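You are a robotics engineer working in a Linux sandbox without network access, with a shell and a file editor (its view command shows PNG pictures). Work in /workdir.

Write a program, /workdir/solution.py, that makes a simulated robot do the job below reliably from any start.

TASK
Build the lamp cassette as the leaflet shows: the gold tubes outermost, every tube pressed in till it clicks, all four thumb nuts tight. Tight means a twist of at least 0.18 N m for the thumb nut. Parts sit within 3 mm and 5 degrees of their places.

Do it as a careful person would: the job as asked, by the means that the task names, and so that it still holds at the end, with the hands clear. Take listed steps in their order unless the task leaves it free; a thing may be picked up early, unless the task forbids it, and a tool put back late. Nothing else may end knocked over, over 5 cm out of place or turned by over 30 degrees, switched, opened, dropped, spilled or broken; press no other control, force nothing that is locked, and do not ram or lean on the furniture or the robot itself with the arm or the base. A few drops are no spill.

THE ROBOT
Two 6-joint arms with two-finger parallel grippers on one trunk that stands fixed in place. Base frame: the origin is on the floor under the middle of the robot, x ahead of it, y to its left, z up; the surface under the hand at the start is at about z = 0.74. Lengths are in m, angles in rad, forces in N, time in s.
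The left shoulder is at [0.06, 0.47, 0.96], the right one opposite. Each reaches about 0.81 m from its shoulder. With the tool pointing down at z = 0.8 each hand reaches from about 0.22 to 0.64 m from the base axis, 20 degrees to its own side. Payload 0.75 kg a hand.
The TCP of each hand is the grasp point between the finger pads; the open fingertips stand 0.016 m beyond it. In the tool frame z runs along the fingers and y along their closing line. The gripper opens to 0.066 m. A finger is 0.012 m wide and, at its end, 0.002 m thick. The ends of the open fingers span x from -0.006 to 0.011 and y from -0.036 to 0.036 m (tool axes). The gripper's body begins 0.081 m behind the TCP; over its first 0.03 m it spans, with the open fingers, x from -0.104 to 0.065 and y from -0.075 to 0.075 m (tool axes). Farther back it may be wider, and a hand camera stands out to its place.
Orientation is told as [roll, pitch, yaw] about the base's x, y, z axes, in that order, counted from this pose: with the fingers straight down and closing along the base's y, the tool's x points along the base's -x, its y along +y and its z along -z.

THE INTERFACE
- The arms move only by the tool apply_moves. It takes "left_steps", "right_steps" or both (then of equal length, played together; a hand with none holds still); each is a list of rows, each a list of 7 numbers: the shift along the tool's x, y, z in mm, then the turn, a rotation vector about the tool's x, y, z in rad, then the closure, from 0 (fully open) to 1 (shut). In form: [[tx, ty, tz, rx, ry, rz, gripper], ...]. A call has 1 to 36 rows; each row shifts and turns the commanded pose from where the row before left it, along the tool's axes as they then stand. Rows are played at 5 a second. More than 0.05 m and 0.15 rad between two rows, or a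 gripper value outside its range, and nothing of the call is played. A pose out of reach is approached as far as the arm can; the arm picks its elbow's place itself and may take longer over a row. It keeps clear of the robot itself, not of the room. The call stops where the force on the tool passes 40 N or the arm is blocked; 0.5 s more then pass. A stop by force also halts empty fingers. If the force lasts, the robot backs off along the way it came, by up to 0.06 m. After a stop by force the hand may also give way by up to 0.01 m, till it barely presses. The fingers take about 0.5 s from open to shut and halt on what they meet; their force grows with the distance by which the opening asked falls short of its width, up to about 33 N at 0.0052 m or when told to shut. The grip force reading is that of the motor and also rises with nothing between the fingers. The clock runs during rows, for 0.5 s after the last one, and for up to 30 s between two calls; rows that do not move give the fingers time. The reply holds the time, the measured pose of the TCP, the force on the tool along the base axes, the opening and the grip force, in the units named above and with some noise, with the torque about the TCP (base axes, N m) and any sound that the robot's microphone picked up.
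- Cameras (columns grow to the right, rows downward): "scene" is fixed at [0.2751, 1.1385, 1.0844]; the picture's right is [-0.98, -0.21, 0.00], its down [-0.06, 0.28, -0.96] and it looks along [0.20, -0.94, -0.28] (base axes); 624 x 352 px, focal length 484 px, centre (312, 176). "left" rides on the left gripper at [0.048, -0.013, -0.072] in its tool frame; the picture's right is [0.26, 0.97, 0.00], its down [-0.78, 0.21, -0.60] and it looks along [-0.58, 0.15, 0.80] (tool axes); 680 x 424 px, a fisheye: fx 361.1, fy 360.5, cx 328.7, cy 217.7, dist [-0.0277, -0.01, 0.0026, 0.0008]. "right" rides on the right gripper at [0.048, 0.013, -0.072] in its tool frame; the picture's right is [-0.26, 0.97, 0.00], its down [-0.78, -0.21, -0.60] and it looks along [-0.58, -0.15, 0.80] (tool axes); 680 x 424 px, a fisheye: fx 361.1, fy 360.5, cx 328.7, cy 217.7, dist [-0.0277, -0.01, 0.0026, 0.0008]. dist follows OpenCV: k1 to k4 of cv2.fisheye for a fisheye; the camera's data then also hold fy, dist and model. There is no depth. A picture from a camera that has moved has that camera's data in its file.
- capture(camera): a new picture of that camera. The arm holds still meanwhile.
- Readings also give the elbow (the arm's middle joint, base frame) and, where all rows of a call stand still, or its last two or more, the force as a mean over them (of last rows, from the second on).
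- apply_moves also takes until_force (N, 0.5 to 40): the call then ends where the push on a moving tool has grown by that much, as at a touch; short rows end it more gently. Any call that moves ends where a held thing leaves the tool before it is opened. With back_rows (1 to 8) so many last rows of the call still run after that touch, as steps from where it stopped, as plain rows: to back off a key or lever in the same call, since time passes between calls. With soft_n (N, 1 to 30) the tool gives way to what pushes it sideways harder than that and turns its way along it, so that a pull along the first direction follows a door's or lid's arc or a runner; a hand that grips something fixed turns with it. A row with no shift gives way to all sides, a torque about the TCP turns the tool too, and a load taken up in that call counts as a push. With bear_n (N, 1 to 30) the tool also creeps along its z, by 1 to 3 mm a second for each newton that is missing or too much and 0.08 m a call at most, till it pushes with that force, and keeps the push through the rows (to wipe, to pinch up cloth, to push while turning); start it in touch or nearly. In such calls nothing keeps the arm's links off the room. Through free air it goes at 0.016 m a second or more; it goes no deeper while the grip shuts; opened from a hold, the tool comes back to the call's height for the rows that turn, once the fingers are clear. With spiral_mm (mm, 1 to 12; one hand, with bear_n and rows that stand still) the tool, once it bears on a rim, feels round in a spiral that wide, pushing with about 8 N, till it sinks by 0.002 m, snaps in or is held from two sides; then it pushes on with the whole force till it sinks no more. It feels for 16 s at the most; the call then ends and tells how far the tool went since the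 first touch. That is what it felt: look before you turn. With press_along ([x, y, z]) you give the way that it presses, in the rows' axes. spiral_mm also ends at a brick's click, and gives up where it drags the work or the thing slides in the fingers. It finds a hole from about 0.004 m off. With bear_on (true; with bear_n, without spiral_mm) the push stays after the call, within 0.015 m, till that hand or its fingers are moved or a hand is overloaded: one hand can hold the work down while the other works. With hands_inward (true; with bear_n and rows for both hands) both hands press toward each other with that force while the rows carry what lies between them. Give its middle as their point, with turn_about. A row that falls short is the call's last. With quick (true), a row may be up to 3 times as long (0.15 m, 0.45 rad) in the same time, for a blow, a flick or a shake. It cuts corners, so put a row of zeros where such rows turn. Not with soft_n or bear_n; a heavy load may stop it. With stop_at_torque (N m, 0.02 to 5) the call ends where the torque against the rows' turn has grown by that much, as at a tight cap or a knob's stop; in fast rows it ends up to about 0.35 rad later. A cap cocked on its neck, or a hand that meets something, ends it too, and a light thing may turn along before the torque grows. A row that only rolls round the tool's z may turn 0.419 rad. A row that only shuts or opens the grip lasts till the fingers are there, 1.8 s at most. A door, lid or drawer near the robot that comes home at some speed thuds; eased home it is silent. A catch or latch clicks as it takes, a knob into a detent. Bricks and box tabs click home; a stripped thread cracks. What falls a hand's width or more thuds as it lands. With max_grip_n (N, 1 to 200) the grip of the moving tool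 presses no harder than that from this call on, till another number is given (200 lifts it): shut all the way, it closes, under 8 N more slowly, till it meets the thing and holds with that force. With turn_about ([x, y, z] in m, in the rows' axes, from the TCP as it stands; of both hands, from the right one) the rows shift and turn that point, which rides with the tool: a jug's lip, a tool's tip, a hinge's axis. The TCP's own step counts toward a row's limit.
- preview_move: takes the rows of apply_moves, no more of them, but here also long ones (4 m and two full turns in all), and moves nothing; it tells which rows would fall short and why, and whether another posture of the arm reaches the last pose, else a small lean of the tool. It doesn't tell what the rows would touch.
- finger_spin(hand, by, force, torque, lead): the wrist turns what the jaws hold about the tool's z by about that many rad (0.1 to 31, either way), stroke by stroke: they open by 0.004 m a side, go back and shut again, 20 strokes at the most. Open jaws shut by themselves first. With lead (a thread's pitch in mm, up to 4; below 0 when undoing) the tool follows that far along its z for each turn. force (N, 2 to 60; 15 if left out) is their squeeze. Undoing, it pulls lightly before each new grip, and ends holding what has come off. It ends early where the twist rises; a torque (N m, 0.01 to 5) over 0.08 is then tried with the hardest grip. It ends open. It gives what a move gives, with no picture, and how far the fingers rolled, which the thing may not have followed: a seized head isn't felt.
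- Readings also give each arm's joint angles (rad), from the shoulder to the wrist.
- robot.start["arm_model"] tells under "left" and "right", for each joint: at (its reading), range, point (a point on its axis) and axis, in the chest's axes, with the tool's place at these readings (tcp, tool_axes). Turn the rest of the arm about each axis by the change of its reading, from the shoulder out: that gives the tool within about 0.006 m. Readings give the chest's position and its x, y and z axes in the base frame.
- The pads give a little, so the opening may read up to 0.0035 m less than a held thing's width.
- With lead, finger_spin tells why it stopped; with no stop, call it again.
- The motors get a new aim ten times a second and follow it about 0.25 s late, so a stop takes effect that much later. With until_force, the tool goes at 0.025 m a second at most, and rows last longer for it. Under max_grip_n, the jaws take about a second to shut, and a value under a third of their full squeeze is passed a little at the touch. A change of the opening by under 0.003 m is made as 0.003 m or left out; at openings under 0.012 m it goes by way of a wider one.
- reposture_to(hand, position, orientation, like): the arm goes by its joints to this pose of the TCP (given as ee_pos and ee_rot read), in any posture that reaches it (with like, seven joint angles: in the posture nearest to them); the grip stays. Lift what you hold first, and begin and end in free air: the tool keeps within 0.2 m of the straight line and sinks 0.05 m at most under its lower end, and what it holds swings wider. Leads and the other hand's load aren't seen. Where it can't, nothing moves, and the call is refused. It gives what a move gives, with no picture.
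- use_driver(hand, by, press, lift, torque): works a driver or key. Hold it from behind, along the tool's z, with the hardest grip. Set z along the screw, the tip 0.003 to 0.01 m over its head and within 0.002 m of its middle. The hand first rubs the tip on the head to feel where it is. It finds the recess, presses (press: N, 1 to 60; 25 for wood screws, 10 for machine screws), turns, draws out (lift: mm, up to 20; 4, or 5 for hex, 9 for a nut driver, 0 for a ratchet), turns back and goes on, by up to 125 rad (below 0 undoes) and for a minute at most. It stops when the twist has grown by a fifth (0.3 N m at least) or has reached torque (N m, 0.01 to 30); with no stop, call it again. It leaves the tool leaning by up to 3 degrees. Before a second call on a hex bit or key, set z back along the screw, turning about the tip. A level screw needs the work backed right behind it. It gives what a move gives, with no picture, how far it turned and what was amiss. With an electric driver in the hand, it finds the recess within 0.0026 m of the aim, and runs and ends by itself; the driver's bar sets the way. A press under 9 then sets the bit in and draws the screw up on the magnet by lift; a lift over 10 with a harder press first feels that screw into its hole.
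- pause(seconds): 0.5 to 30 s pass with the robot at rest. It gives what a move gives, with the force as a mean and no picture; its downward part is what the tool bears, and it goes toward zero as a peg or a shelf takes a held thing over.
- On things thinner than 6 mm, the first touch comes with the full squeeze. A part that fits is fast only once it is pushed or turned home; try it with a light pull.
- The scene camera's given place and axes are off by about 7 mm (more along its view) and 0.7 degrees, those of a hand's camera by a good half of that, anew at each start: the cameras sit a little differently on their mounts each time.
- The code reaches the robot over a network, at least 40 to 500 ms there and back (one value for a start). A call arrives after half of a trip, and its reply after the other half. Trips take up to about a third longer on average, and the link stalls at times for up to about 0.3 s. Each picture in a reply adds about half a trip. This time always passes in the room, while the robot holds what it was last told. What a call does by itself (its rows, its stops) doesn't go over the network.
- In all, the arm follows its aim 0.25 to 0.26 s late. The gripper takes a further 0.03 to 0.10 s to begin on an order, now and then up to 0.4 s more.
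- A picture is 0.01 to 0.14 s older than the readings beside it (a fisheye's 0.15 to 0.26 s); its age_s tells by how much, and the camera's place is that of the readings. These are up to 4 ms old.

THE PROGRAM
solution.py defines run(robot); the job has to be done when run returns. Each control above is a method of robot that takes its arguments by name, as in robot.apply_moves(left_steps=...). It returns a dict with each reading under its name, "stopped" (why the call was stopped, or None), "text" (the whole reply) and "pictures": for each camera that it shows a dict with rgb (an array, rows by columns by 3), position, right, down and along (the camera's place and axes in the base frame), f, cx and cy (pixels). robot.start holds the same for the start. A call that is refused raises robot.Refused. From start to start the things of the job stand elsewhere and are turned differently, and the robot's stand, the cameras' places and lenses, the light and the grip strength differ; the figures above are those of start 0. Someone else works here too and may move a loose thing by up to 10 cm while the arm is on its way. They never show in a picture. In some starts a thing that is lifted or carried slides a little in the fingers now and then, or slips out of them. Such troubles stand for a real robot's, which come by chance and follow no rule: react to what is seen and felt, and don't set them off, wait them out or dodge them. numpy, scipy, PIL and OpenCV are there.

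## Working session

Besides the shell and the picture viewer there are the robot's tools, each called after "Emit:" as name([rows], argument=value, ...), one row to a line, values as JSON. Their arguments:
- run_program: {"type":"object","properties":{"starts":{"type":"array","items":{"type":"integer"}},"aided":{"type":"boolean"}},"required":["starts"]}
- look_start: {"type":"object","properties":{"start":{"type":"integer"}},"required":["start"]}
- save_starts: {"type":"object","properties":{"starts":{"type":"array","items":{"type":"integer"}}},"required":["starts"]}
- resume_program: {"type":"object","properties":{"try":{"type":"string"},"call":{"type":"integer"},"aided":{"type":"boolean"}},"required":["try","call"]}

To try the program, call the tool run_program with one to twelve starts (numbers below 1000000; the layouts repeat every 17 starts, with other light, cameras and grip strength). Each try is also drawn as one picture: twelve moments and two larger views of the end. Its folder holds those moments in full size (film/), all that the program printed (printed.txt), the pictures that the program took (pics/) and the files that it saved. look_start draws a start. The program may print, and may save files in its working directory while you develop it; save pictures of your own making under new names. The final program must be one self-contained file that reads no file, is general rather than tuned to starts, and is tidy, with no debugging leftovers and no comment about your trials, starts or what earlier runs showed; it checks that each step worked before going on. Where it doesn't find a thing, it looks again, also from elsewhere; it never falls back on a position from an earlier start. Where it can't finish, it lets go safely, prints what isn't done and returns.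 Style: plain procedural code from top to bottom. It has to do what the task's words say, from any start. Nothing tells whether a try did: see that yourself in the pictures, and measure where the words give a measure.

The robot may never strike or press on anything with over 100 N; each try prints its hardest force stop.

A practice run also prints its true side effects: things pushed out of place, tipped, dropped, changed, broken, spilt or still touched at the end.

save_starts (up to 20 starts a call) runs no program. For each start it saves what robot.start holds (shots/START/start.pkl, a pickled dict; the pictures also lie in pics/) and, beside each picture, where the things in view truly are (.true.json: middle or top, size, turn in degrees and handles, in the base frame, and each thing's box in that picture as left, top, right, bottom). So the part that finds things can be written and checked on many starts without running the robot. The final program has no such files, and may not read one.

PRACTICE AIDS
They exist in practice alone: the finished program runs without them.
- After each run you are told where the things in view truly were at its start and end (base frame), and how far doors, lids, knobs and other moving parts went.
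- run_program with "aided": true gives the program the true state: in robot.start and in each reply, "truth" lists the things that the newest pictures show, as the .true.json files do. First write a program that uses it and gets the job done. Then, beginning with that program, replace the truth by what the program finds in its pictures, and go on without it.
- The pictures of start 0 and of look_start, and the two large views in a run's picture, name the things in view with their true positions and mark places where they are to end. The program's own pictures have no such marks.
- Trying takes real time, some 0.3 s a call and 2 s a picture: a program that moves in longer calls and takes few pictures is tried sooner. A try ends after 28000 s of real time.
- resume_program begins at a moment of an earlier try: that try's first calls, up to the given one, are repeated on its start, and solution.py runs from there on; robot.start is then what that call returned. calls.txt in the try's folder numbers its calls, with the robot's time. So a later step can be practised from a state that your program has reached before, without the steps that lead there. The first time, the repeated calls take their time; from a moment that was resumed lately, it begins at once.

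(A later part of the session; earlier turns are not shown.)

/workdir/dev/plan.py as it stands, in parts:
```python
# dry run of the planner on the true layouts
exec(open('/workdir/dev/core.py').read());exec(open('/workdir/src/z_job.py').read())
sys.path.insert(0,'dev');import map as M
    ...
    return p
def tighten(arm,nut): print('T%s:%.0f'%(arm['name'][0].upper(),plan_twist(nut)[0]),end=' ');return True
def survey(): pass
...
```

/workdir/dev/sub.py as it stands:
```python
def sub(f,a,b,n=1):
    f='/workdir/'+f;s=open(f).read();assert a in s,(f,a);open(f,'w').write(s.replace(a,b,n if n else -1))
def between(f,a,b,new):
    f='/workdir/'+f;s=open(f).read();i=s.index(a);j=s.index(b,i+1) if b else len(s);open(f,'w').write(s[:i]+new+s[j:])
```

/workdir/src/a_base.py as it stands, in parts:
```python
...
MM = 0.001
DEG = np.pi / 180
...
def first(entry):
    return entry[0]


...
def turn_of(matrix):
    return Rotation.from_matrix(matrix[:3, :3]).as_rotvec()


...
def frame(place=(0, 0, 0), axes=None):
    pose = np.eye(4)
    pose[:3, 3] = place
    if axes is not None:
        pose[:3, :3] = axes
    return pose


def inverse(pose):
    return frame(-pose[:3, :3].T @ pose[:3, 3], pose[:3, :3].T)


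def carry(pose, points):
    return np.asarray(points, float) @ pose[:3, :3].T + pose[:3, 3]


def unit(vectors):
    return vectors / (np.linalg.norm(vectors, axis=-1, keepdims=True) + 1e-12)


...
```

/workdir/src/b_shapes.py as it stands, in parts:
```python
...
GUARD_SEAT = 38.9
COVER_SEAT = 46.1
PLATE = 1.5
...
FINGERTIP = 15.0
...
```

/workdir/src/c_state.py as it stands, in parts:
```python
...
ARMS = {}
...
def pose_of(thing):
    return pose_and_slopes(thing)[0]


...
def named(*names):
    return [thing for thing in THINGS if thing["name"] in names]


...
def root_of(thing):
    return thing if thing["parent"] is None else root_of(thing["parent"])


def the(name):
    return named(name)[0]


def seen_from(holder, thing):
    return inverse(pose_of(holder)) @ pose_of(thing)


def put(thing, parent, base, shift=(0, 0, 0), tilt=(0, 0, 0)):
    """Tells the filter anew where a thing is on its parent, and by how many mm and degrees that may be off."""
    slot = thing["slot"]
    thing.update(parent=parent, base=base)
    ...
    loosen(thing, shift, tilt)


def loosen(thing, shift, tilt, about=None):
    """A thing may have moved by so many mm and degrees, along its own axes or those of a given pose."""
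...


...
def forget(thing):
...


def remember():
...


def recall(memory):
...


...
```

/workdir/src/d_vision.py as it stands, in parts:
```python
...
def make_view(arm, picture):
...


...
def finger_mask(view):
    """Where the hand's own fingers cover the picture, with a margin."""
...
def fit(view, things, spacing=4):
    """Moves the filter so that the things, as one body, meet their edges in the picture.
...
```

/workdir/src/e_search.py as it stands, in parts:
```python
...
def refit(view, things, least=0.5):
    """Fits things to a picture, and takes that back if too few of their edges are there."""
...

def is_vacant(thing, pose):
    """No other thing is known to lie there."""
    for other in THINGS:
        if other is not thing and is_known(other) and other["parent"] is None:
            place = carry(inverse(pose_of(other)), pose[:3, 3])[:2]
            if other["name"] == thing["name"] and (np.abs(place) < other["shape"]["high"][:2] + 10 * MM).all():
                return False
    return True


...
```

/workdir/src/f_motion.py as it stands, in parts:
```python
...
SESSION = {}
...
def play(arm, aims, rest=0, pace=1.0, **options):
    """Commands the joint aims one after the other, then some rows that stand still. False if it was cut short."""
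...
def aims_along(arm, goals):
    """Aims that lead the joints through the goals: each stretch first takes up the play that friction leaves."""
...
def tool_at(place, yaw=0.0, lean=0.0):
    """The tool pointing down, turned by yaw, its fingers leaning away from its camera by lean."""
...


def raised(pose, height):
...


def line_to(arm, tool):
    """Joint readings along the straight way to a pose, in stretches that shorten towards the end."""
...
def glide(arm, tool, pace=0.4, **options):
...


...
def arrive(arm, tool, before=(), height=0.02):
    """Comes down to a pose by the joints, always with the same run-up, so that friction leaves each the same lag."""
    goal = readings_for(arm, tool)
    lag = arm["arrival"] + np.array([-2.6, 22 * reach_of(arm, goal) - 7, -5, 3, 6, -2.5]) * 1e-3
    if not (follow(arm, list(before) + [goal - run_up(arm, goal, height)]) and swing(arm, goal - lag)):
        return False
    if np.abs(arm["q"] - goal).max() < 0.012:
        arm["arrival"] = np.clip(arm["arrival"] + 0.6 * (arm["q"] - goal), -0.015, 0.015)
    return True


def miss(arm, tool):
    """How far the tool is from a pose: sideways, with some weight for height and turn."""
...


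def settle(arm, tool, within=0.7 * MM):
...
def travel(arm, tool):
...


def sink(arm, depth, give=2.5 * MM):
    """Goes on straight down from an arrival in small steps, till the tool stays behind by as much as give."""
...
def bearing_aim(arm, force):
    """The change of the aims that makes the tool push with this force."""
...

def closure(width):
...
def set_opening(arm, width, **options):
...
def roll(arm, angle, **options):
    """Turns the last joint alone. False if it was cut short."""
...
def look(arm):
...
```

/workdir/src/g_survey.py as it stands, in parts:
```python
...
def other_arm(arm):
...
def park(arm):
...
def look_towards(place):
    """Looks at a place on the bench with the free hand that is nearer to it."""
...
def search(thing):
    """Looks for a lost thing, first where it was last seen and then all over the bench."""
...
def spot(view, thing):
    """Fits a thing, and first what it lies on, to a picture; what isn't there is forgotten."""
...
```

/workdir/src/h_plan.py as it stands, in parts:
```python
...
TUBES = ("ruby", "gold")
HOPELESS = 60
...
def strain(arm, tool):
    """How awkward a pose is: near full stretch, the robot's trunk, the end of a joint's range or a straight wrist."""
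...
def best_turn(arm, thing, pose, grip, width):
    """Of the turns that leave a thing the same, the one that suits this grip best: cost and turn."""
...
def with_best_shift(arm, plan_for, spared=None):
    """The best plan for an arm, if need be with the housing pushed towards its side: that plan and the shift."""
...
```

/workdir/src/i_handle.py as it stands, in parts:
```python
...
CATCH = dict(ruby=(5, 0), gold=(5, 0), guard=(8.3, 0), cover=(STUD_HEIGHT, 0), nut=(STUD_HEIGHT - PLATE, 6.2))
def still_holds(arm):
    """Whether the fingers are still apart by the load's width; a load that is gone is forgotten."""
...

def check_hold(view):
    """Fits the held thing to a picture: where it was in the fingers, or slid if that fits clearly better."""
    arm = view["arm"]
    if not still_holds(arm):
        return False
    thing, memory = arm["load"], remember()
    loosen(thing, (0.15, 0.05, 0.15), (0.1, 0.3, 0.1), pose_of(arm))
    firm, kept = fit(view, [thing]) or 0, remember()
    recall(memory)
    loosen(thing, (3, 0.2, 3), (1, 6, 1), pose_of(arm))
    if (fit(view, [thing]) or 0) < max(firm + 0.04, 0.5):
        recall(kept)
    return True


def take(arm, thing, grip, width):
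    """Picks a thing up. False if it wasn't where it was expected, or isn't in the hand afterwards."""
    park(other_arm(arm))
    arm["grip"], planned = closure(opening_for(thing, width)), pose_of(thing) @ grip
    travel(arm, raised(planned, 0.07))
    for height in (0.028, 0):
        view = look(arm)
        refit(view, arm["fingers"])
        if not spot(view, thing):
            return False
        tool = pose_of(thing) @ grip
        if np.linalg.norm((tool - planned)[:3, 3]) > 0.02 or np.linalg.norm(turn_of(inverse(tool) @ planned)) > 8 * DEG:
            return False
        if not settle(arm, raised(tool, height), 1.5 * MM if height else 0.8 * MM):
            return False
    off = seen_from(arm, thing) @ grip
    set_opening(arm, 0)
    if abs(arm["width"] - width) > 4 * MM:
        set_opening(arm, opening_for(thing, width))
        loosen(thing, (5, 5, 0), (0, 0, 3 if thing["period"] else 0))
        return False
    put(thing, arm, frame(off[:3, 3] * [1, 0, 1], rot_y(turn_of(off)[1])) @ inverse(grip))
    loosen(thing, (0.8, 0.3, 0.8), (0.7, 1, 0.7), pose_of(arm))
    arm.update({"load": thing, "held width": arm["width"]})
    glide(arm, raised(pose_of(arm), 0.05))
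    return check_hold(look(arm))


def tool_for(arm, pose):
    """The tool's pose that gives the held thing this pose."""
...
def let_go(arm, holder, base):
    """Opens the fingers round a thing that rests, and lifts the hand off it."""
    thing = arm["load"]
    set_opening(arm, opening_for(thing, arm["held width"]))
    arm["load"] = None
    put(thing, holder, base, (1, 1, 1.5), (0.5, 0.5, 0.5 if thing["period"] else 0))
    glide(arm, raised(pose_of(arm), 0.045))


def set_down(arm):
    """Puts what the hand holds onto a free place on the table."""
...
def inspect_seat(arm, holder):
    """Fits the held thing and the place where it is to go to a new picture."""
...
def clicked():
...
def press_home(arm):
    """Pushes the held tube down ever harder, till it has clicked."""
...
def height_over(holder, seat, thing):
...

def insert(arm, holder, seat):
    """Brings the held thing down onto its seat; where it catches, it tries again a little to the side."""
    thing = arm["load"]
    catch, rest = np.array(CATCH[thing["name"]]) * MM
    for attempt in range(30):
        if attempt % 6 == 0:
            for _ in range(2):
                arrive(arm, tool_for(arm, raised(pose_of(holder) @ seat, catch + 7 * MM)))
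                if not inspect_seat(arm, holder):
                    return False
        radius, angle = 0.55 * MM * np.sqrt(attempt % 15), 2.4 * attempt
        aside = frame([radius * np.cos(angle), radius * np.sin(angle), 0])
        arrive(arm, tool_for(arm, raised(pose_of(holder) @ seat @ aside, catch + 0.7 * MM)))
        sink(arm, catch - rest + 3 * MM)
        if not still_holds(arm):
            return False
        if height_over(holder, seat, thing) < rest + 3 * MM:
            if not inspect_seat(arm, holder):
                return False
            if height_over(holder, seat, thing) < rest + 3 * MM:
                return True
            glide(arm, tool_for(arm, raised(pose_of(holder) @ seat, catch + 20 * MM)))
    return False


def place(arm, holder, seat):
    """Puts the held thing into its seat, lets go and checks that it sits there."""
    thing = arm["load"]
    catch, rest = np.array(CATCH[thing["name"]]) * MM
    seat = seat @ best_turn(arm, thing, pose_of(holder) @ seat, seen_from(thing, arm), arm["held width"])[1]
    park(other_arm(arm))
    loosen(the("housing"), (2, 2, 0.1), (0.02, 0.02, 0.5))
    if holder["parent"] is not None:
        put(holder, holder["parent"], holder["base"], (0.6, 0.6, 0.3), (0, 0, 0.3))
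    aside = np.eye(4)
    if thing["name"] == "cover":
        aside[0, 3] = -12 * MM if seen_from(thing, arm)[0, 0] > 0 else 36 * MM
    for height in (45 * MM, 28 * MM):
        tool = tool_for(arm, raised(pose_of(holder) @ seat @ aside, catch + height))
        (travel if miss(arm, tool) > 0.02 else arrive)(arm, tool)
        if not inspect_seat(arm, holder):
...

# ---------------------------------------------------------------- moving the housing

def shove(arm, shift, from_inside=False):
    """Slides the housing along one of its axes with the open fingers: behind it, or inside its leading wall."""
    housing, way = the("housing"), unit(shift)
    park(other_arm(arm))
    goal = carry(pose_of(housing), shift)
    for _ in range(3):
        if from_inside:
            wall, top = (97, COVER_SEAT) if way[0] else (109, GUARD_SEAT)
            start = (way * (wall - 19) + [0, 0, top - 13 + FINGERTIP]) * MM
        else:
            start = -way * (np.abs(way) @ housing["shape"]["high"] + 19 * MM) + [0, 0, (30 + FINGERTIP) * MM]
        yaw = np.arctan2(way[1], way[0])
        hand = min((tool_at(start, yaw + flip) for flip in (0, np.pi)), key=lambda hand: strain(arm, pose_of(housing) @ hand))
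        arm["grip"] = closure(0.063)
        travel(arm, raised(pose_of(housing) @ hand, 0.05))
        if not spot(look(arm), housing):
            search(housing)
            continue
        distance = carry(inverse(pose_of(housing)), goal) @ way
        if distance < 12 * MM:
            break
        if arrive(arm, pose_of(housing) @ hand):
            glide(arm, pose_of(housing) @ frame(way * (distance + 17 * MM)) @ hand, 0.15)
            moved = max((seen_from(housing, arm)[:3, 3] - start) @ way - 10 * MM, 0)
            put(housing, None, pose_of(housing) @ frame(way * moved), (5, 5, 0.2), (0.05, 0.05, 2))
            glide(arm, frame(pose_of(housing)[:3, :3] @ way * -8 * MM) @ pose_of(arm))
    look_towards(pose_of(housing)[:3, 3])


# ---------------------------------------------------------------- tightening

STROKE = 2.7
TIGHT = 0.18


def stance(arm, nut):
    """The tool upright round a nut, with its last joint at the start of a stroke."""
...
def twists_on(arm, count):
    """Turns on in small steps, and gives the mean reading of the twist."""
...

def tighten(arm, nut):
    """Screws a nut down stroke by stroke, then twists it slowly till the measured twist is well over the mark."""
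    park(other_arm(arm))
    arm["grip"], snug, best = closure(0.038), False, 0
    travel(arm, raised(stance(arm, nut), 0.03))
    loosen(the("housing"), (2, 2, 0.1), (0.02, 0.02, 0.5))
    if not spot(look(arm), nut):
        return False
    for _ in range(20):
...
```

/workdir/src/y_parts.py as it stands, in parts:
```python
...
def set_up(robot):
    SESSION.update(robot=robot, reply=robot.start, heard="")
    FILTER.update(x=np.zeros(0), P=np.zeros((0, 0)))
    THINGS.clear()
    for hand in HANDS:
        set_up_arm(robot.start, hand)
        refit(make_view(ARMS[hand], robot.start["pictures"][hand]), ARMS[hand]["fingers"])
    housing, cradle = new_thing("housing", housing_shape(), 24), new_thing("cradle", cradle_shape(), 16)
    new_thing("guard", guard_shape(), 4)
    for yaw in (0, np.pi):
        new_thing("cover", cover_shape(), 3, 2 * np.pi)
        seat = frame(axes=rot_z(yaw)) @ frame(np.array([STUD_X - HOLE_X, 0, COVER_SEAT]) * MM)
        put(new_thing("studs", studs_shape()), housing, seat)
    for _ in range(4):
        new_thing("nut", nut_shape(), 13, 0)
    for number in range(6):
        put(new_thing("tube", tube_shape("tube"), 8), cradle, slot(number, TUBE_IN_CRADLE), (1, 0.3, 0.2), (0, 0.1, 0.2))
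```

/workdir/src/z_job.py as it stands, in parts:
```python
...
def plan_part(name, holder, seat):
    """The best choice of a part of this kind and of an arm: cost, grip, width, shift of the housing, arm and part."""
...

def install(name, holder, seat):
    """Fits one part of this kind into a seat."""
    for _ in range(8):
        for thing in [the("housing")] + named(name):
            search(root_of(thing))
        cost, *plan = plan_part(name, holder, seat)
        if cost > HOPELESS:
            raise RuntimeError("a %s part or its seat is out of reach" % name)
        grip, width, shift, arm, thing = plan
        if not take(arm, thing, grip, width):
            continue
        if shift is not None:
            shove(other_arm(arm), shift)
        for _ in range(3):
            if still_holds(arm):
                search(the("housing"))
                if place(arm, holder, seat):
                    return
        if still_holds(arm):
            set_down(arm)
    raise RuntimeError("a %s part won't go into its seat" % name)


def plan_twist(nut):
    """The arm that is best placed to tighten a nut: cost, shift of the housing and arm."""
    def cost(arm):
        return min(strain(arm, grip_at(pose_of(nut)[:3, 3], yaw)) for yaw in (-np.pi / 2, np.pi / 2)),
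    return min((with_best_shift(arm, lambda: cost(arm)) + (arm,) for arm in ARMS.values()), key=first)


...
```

View /workdir/v/a.png

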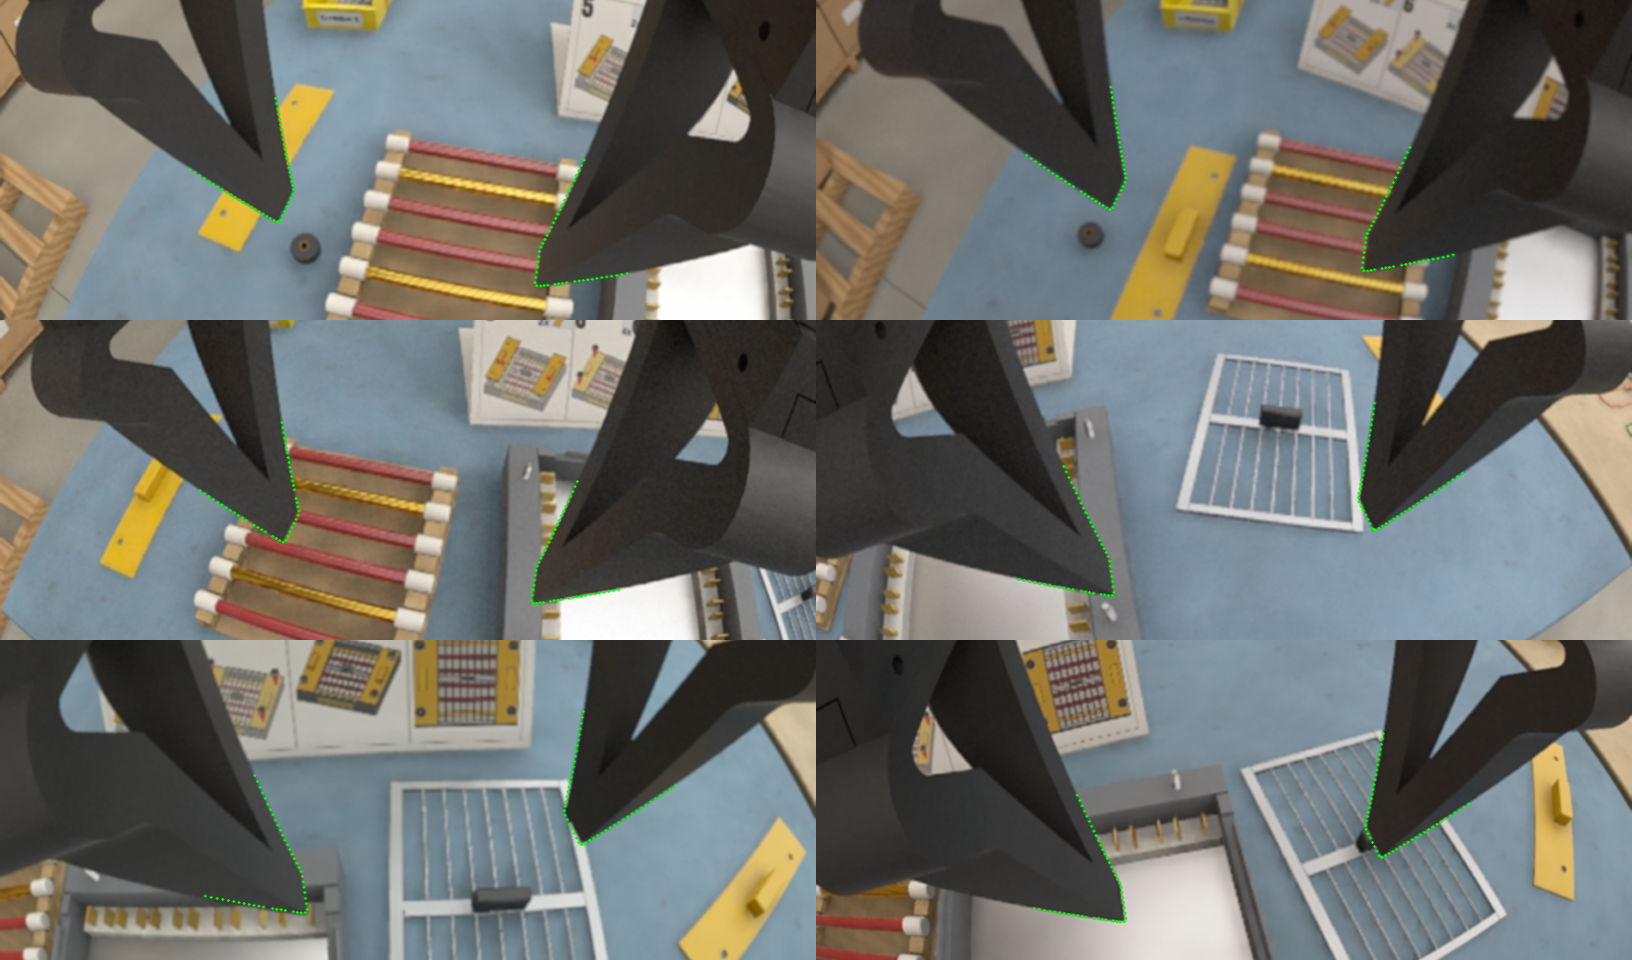

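```bash
cd /workdir && cat > /tmp/e.py <<'E'
import sys;sys.path.insert(0,'/workdir/dev')
from sub import *
sub('src/e_search.py','''def is_vacant(thing, pose):''','''def fit_fingers(view, tries=1):
    """Tells the camera's seat on the hand from the fingers' outline; their dark hollows are evened out first."""
    floor = np.percentile(view["rgb"][finger_mask(view) > 0], 75, axis=0).astype(np.float32)
    evened, memory, found = dict(view, rgb=np.maximum(view["rgb"], floor)), remember(), []
    for _ in range(tries):
        found.append((fit(evened, view["arm"]["fingers"]) or 0, remember()))
        recall(memory)
    recall(max(found + [(0.6, memory)], key=first)[1])


def refit_or_moved(view, thing, shift, tilt, about=None):
    """Fits a thing where it should be; it is taken to have moved by about so much if that fits clearly better."""
    memory = remember()
    firm, kept = fit(view, [thing]) or 0, remember()
    recall(memory)
    loosen(thing, shift, tilt, about)
    moved = fit(view, [thing]) or 0
    if moved < max(firm + 0.04, 0.5):
        recall(kept if firm > 0.35 else memory)
    return max(firm, moved) > 0.5


def is_vacant(thing, pose):''')
sub('src/y_parts.py','''refit(make_view(ARMS[hand], robot.start["pictures"][hand]), ARMS[hand]["fingers"])''','''fit_fingers(make_view(ARMS[hand], robot.start["pictures"][hand]), 7)''')
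sub('src/i_handle.py','''refit(view, arm["fingers"])''','''fit_fingers(view)''')
between('src/i_handle.py','def check_hold','def take','''def check_hold(view):
    """Fits the held thing to a picture, since it may have slid in the fingers."""
    arm = view["arm"]
    if still_holds(arm):
        loosen(arm["load"], (0.15, 0.05, 0.15), (0.1, 0.3, 0.1), pose_of(arm))
        refit_or_moved(view, arm["load"], (3, 0.2, 3), (1, 6, 1), pose_of(arm))
    return still_holds(arm)


''')
sub('src/f_motion.py','''    if np.abs(arm["q"] - goal).max() < 0.012:
        arm["arrival"] = np.clip(arm["arrival"] + 0.6 * (arm["q"] - goal), -0.015, 0.015)
''','''    if pose_of(arm)[2, 3] < tool[2, 3] + 3 * MM:
        arm["arrival"] = np.clip(arm["arrival"] + 0.6 * np.clip(arm["q"] - goal, -0.008, 0.008), -0.012, 0.012)
''')
sub('src/i_handle.py','''    put(thing, holder, base, (1, 1, 1.5), (0.5, 0.5, 0.5 if thing["period"] else 0))
''','''    put(thing, holder, base, (1, 1, 0.3), (0.1, 0.1, 0.5 if thing["period"] else 0))
''')
between('src/i_handle.py','def insert','# ---------------------------------------------------------------- moving the housing','''def insert(arm, holder, seat):
    """Brings the held thing down onto its seat; where it catches, it tries again a little to the side."""
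    thing = arm["load"]
    catch, rest = np.array(CATCH[thing["name"]]) * MM
    for attempt in range(18):
        if attempt % 6 == 0:
            for _ in range(2):
                tool = tool_for(arm, raised(pose_of(holder) @ seat, catch + 7 * MM))
                if not (settle(arm, tool, 1.5 * MM) and inspect_seat(arm, holder)):
                    return False
        radius, angle = 0.55 * MM * np.sqrt(attempt), 2.4 * attempt
        aside = frame([radius * np.cos(angle), radius * np.sin(angle), 0])
        arrive(arm, tool_for(arm, raised(pose_of(holder) @ seat @ aside, catch + 0.7 * MM)))
        sink(arm, catch - rest + 3 * MM)
        if not still_holds(arm):
            return False
        if height_over(holder, seat, thing) < rest + 3.5 * MM:
            if not inspect_seat(arm, holder):
                return False
            if height_over(holder, seat, thing) < rest + 3.5 * MM:
                return True
            glide(arm, tool_for(arm, raised(pose_of(holder) @ seat, catch + 20 * MM)))
    return False


def sits(view, thing, seat):
    """Whether a picture shows a part in this seat on its holder."""
    if not spot(view, root_of(thing)):
        return False
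    if not refit_or_moved(view, thing, (3, 3, 3), (2, 2, 2 if thing["period"] else 0)):
        forget(thing)
        return False
    off = inverse(seat) @ seen_from(thing["parent"], thing)
    return np.hypot(*off[:2, 3]) < 3.5 * MM and off[2, 3] < 3 * MM and np.linalg.norm(turn_of(off)) < 4 * DEG


def place(arm, holder, seat):
    """Puts the held thing into its seat, lets go and checks that it sits there."""
    thing = arm["load"]
    catch, rest = np.array(CATCH[thing["name"]]) * MM
    seat = seat @ best_turn(arm, thing, pose_of(holder) @ seat, seen_from(thing, arm), arm["held width"])[1]
    park(other_arm(arm))
    loosen(the("housing"), (2, 2, 0.1), (0.02, 0.02, 0.5))
    if holder["parent"] is not None:
        put(holder, holder["parent"], holder["base"], (0.6, 0.6, 0.3), (0, 0, 0.3))
    aside = np.eye(4)
    if thing["name"] == "cover":
        aside[0, 3] = -12 * MM if seen_from(thing, arm)[0, 0] > 0 else 36 * MM
    for height in (45 * MM, 28 * MM):
        tool = tool_for(arm, raised(pose_of(holder) @ seat @ aside, catch + height))
        (travel if miss(arm, tool) > 0.02 else arrive)(arm, tool)
        if not inspect_seat(arm, holder):
            return False
    SESSION["heard"] = ""
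    if not insert(arm, holder, seat):
        return False
    if thing["name"] in TUBES:
        press_home(arm)
    let_go(arm, holder, raised(seat, rest))
    thing["home"] = sits(look(arm), thing, raised(seat, rest)) and (clicked() or thing["name"] not in TUBES)
    return thing["home"]


''')
between('src/i_handle.py','def shove','# ---------------------------------------------------------------- tightening','''def shove(arm, shift, from_inside=False):
    """Slides the housing along one of its axes with the open fingers: behind it, or inside its leading wall.
    The joints' aims allow for the drag, so that the soft arm pushes level and doesn't pin the housing down."""
    housing, way = the("housing"), unit(shift)
    park(other_arm(arm))
    goal = carry(pose_of(housing), shift)
    if from_inside:
        wall, top = (97, COVER_SEAT) if way[0] else (109, GUARD_SEAT)
        start = (way * (wall - 19) + [0, 0, top - 13 + FINGERTIP]) * MM
    else:
        start = -way * (np.abs(way) @ housing["shape"]["high"] + 21 * MM) + [0, 0, (24 + FINGERTIP) * MM]
    yaw = np.arctan2(way[1], way[0])
    for drag in (10, 13, 17):
        hand = min((tool_at(start, yaw + flip) for flip in (0, np.pi)), key=lambda hand: strain(arm, pose_of(housing) @ hand))
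        arm["grip"] = closure(0.063)
        travel(arm, raised(pose_of(housing) @ hand, 0.05))
        if not spot(look(arm), housing):
            search(housing)
            continue
        pose = pose_of(housing)
        distance, ahead = carry(inverse(pose), goal) @ way, pose[:3, :3] @ way
        if distance < 12 * MM:
            break
        if arrive(arm, pose @ hand) and glide(arm, pose @ frame(way * 12 * MM) @ hand, 0.15):
            give = bearing_aim(arm, drag * ahead + [0, 0, 2])
            aims = aims_along(arm, line_to(arm, pose @ frame(way * (distance + 10 * MM)) @ hand))
            play(arm, [aim + give for aim in aims], 1, 0.15)
            moved = max((seen_from(housing, arm)[:3, 3] - start) @ way - 10 * MM, 0)
            put(housing, None, pose @ frame(way * moved), (5, 5, 0.2), (0.05, 0.05, 2))
            glide(arm, frame(ahead * -8 * MM) @ pose_of(arm))
            if moved > distance - 12 * MM:
                break
    look_towards(pose_of(housing)[:3, 3])


''')
between('src/i_handle.py','def tighten',None,'''def is_down(nut):
    return seen_from(nut["parent"], nut)[2, 3] < (PLATE + 2.5) * MM


def tighten(arm, nut):
    """Screws a nut down stroke by stroke, then twists it slowly till the measured twist is well over the mark."""
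    park(other_arm(arm))
    arm["grip"], snug, best = closure(0.038), False, 0
    travel(arm, raised(stance(arm, nut), 0.03))
    loosen(the("housing"), (2, 2, 0.1), (0.02, 0.02, 0.5))
    view = look(arm)
    fit_fingers(view)
    if not spot(view, nut):
        return False
    for _ in range(16):
        arrive(arm, stance(arm, nut))
        loosen(nut, (0.2, 0.2, 1), (0, 0, 0))
        if not spot(look(arm), nut):
            return False
        if not settle(arm, stance(arm, nut), 1.5 * MM):
            continue
        snug = snug and is_down(nut)
        friction = twists_on(arm, 5) if snug else 0
        set_opening(arm, 0)
        if snug:
            for _ in range(6):
                best = max(best, twists_on(arm, 3) - friction)
                if best > TIGHT + 0.1:
                    break
        if best < TIGHT + 0.04:
            snug = not roll(arm, STROKE - arm["aim"][5], stop_at_torque=0.12)
        set_opening(arm, 0.038)
        if best > TIGHT + 0.04:
            break
        roll(arm, -STROKE - arm["aim"][5])
    glide(arm, raised(pose_of(arm), 0.03))
    return best > TIGHT + 0.04
''')
between('src/z_job.py','def install','def plan_twist','''def deliver(arm, holder, seat):
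    """Takes the held part to its seat; the other hand first pushes the housing within reach if need be."""
    def cost():
        return best_turn(arm, arm["load"], pose_of(holder) @ seat, seen_from(arm["load"], arm), arm["held width"])[:1]
    for _ in range(5):
        search(the("housing"))
        if not still_holds(arm):
            return False
        effort, shift = with_best_shift(arm, cost)
        if effort > HOPELESS:
            break
        if shift is not None:
            shove(other_arm(arm), shift)
        elif place(arm, holder, seat):
            return True
    if still_holds(arm):
        set_down(arm)
    return False


def install(name, holder, seat):
    """Fits one part of this kind into a seat."""
    for _ in range(8):
        for thing in [the("housing")] + named(name):
            search(root_of(thing))
        cost, *plan = plan_part(name, holder, seat)
        if cost > HOPELESS:
            raise RuntimeError("a %s part or its seat is out of reach" % name)
        grip, width, _, arm, thing = plan
        if take(arm, thing, grip, width) and deliver(arm, holder, seat):
            return
    raise RuntimeError("a %s part won't go into its seat" % name)


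''')
sub('src/z_job.py','''    for _ in range(3):
        search(the("housing"))
        cost, shift, arm = plan_twist(nut)
        if shift is not None:
            shove(other_arm(arm), shift)
        if tighten(arm, nut):
            return
''','''    for _ in range(5):
        search(the("housing"))
        cost, shift, arm = plan_twist(nut)
        if shift is not None:
            shove(other_arm(arm), shift)
        elif cost < HOPELESS and tighten(arm, nut):
            return
''')
sub('dev/plan.py','''def tighten(arm,nut)''','''def still_holds(arm): return arm['load'] is not None
def tighten(arm,nut)''')
E
python3 /tmp/e.py && ./build.sh && time python3 dev/plan.py 16 0 12 2>&1 | cut -c1-600
```

```text
16: [shove l 39 -> [0.36 0.07]] rL:0/0/11 rL:0/0/11 rL:0/-5/11 rL:1/-10/11 gL:1/-15/11 gL:0/0/11 gR:8/20/38 cL:2/5/52 cR:9/0/52 [shove l 30 -> [0.36 0.04]] nL:6/30/25 nL:1/-10/25 nL:1/-15/25 nL:1/-15/25 TL:0 TL:0 TL:0 [shove l 60 -> [ 0.36 -0.02]] TR:0  4s
0: [aside [0.45 0.45]] [aside [0.3  0.35]] [shove l 126 -> [0.36 0.05]] rL:0/0/11 rL:0/0/11 rL:0/0/11 rL:1/-10/11 gL:0/0/11 gL:3/10/11 gR:3/15/38 cL:2/-15/52 cR:0/5/52 nL:5/30/25 nL:0/-5/25 nL:0/-10/25 nL:1/-10/25 TL:0 TL:0 TL:0 [shove l 75 -> [ 0.36 -0.02]] TR:0  4s
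12: [shove l 111 -> [0.41 0.15]] rL:0/0/11 rL:0/0/11 rL:0/0/11 rL:0/0/11 gL:1/5/11 gL:3/5/11 gR:26/35/38 [shove l 135 -> [0.44 0.02]] cL:0/0/52 cR:1/5/52 nL:0/0/25 nL:0/-5/25 nL:7/30/25 nL:15/15/25 [shove r 150 -> [0.41 0.17]] TL:0 TL:0 TL:0 [shove r 30 -> [0.4 0.2]] TL:13  4s
real	0m13.255s
user	0m13.408s
sys	0m0.044s
```

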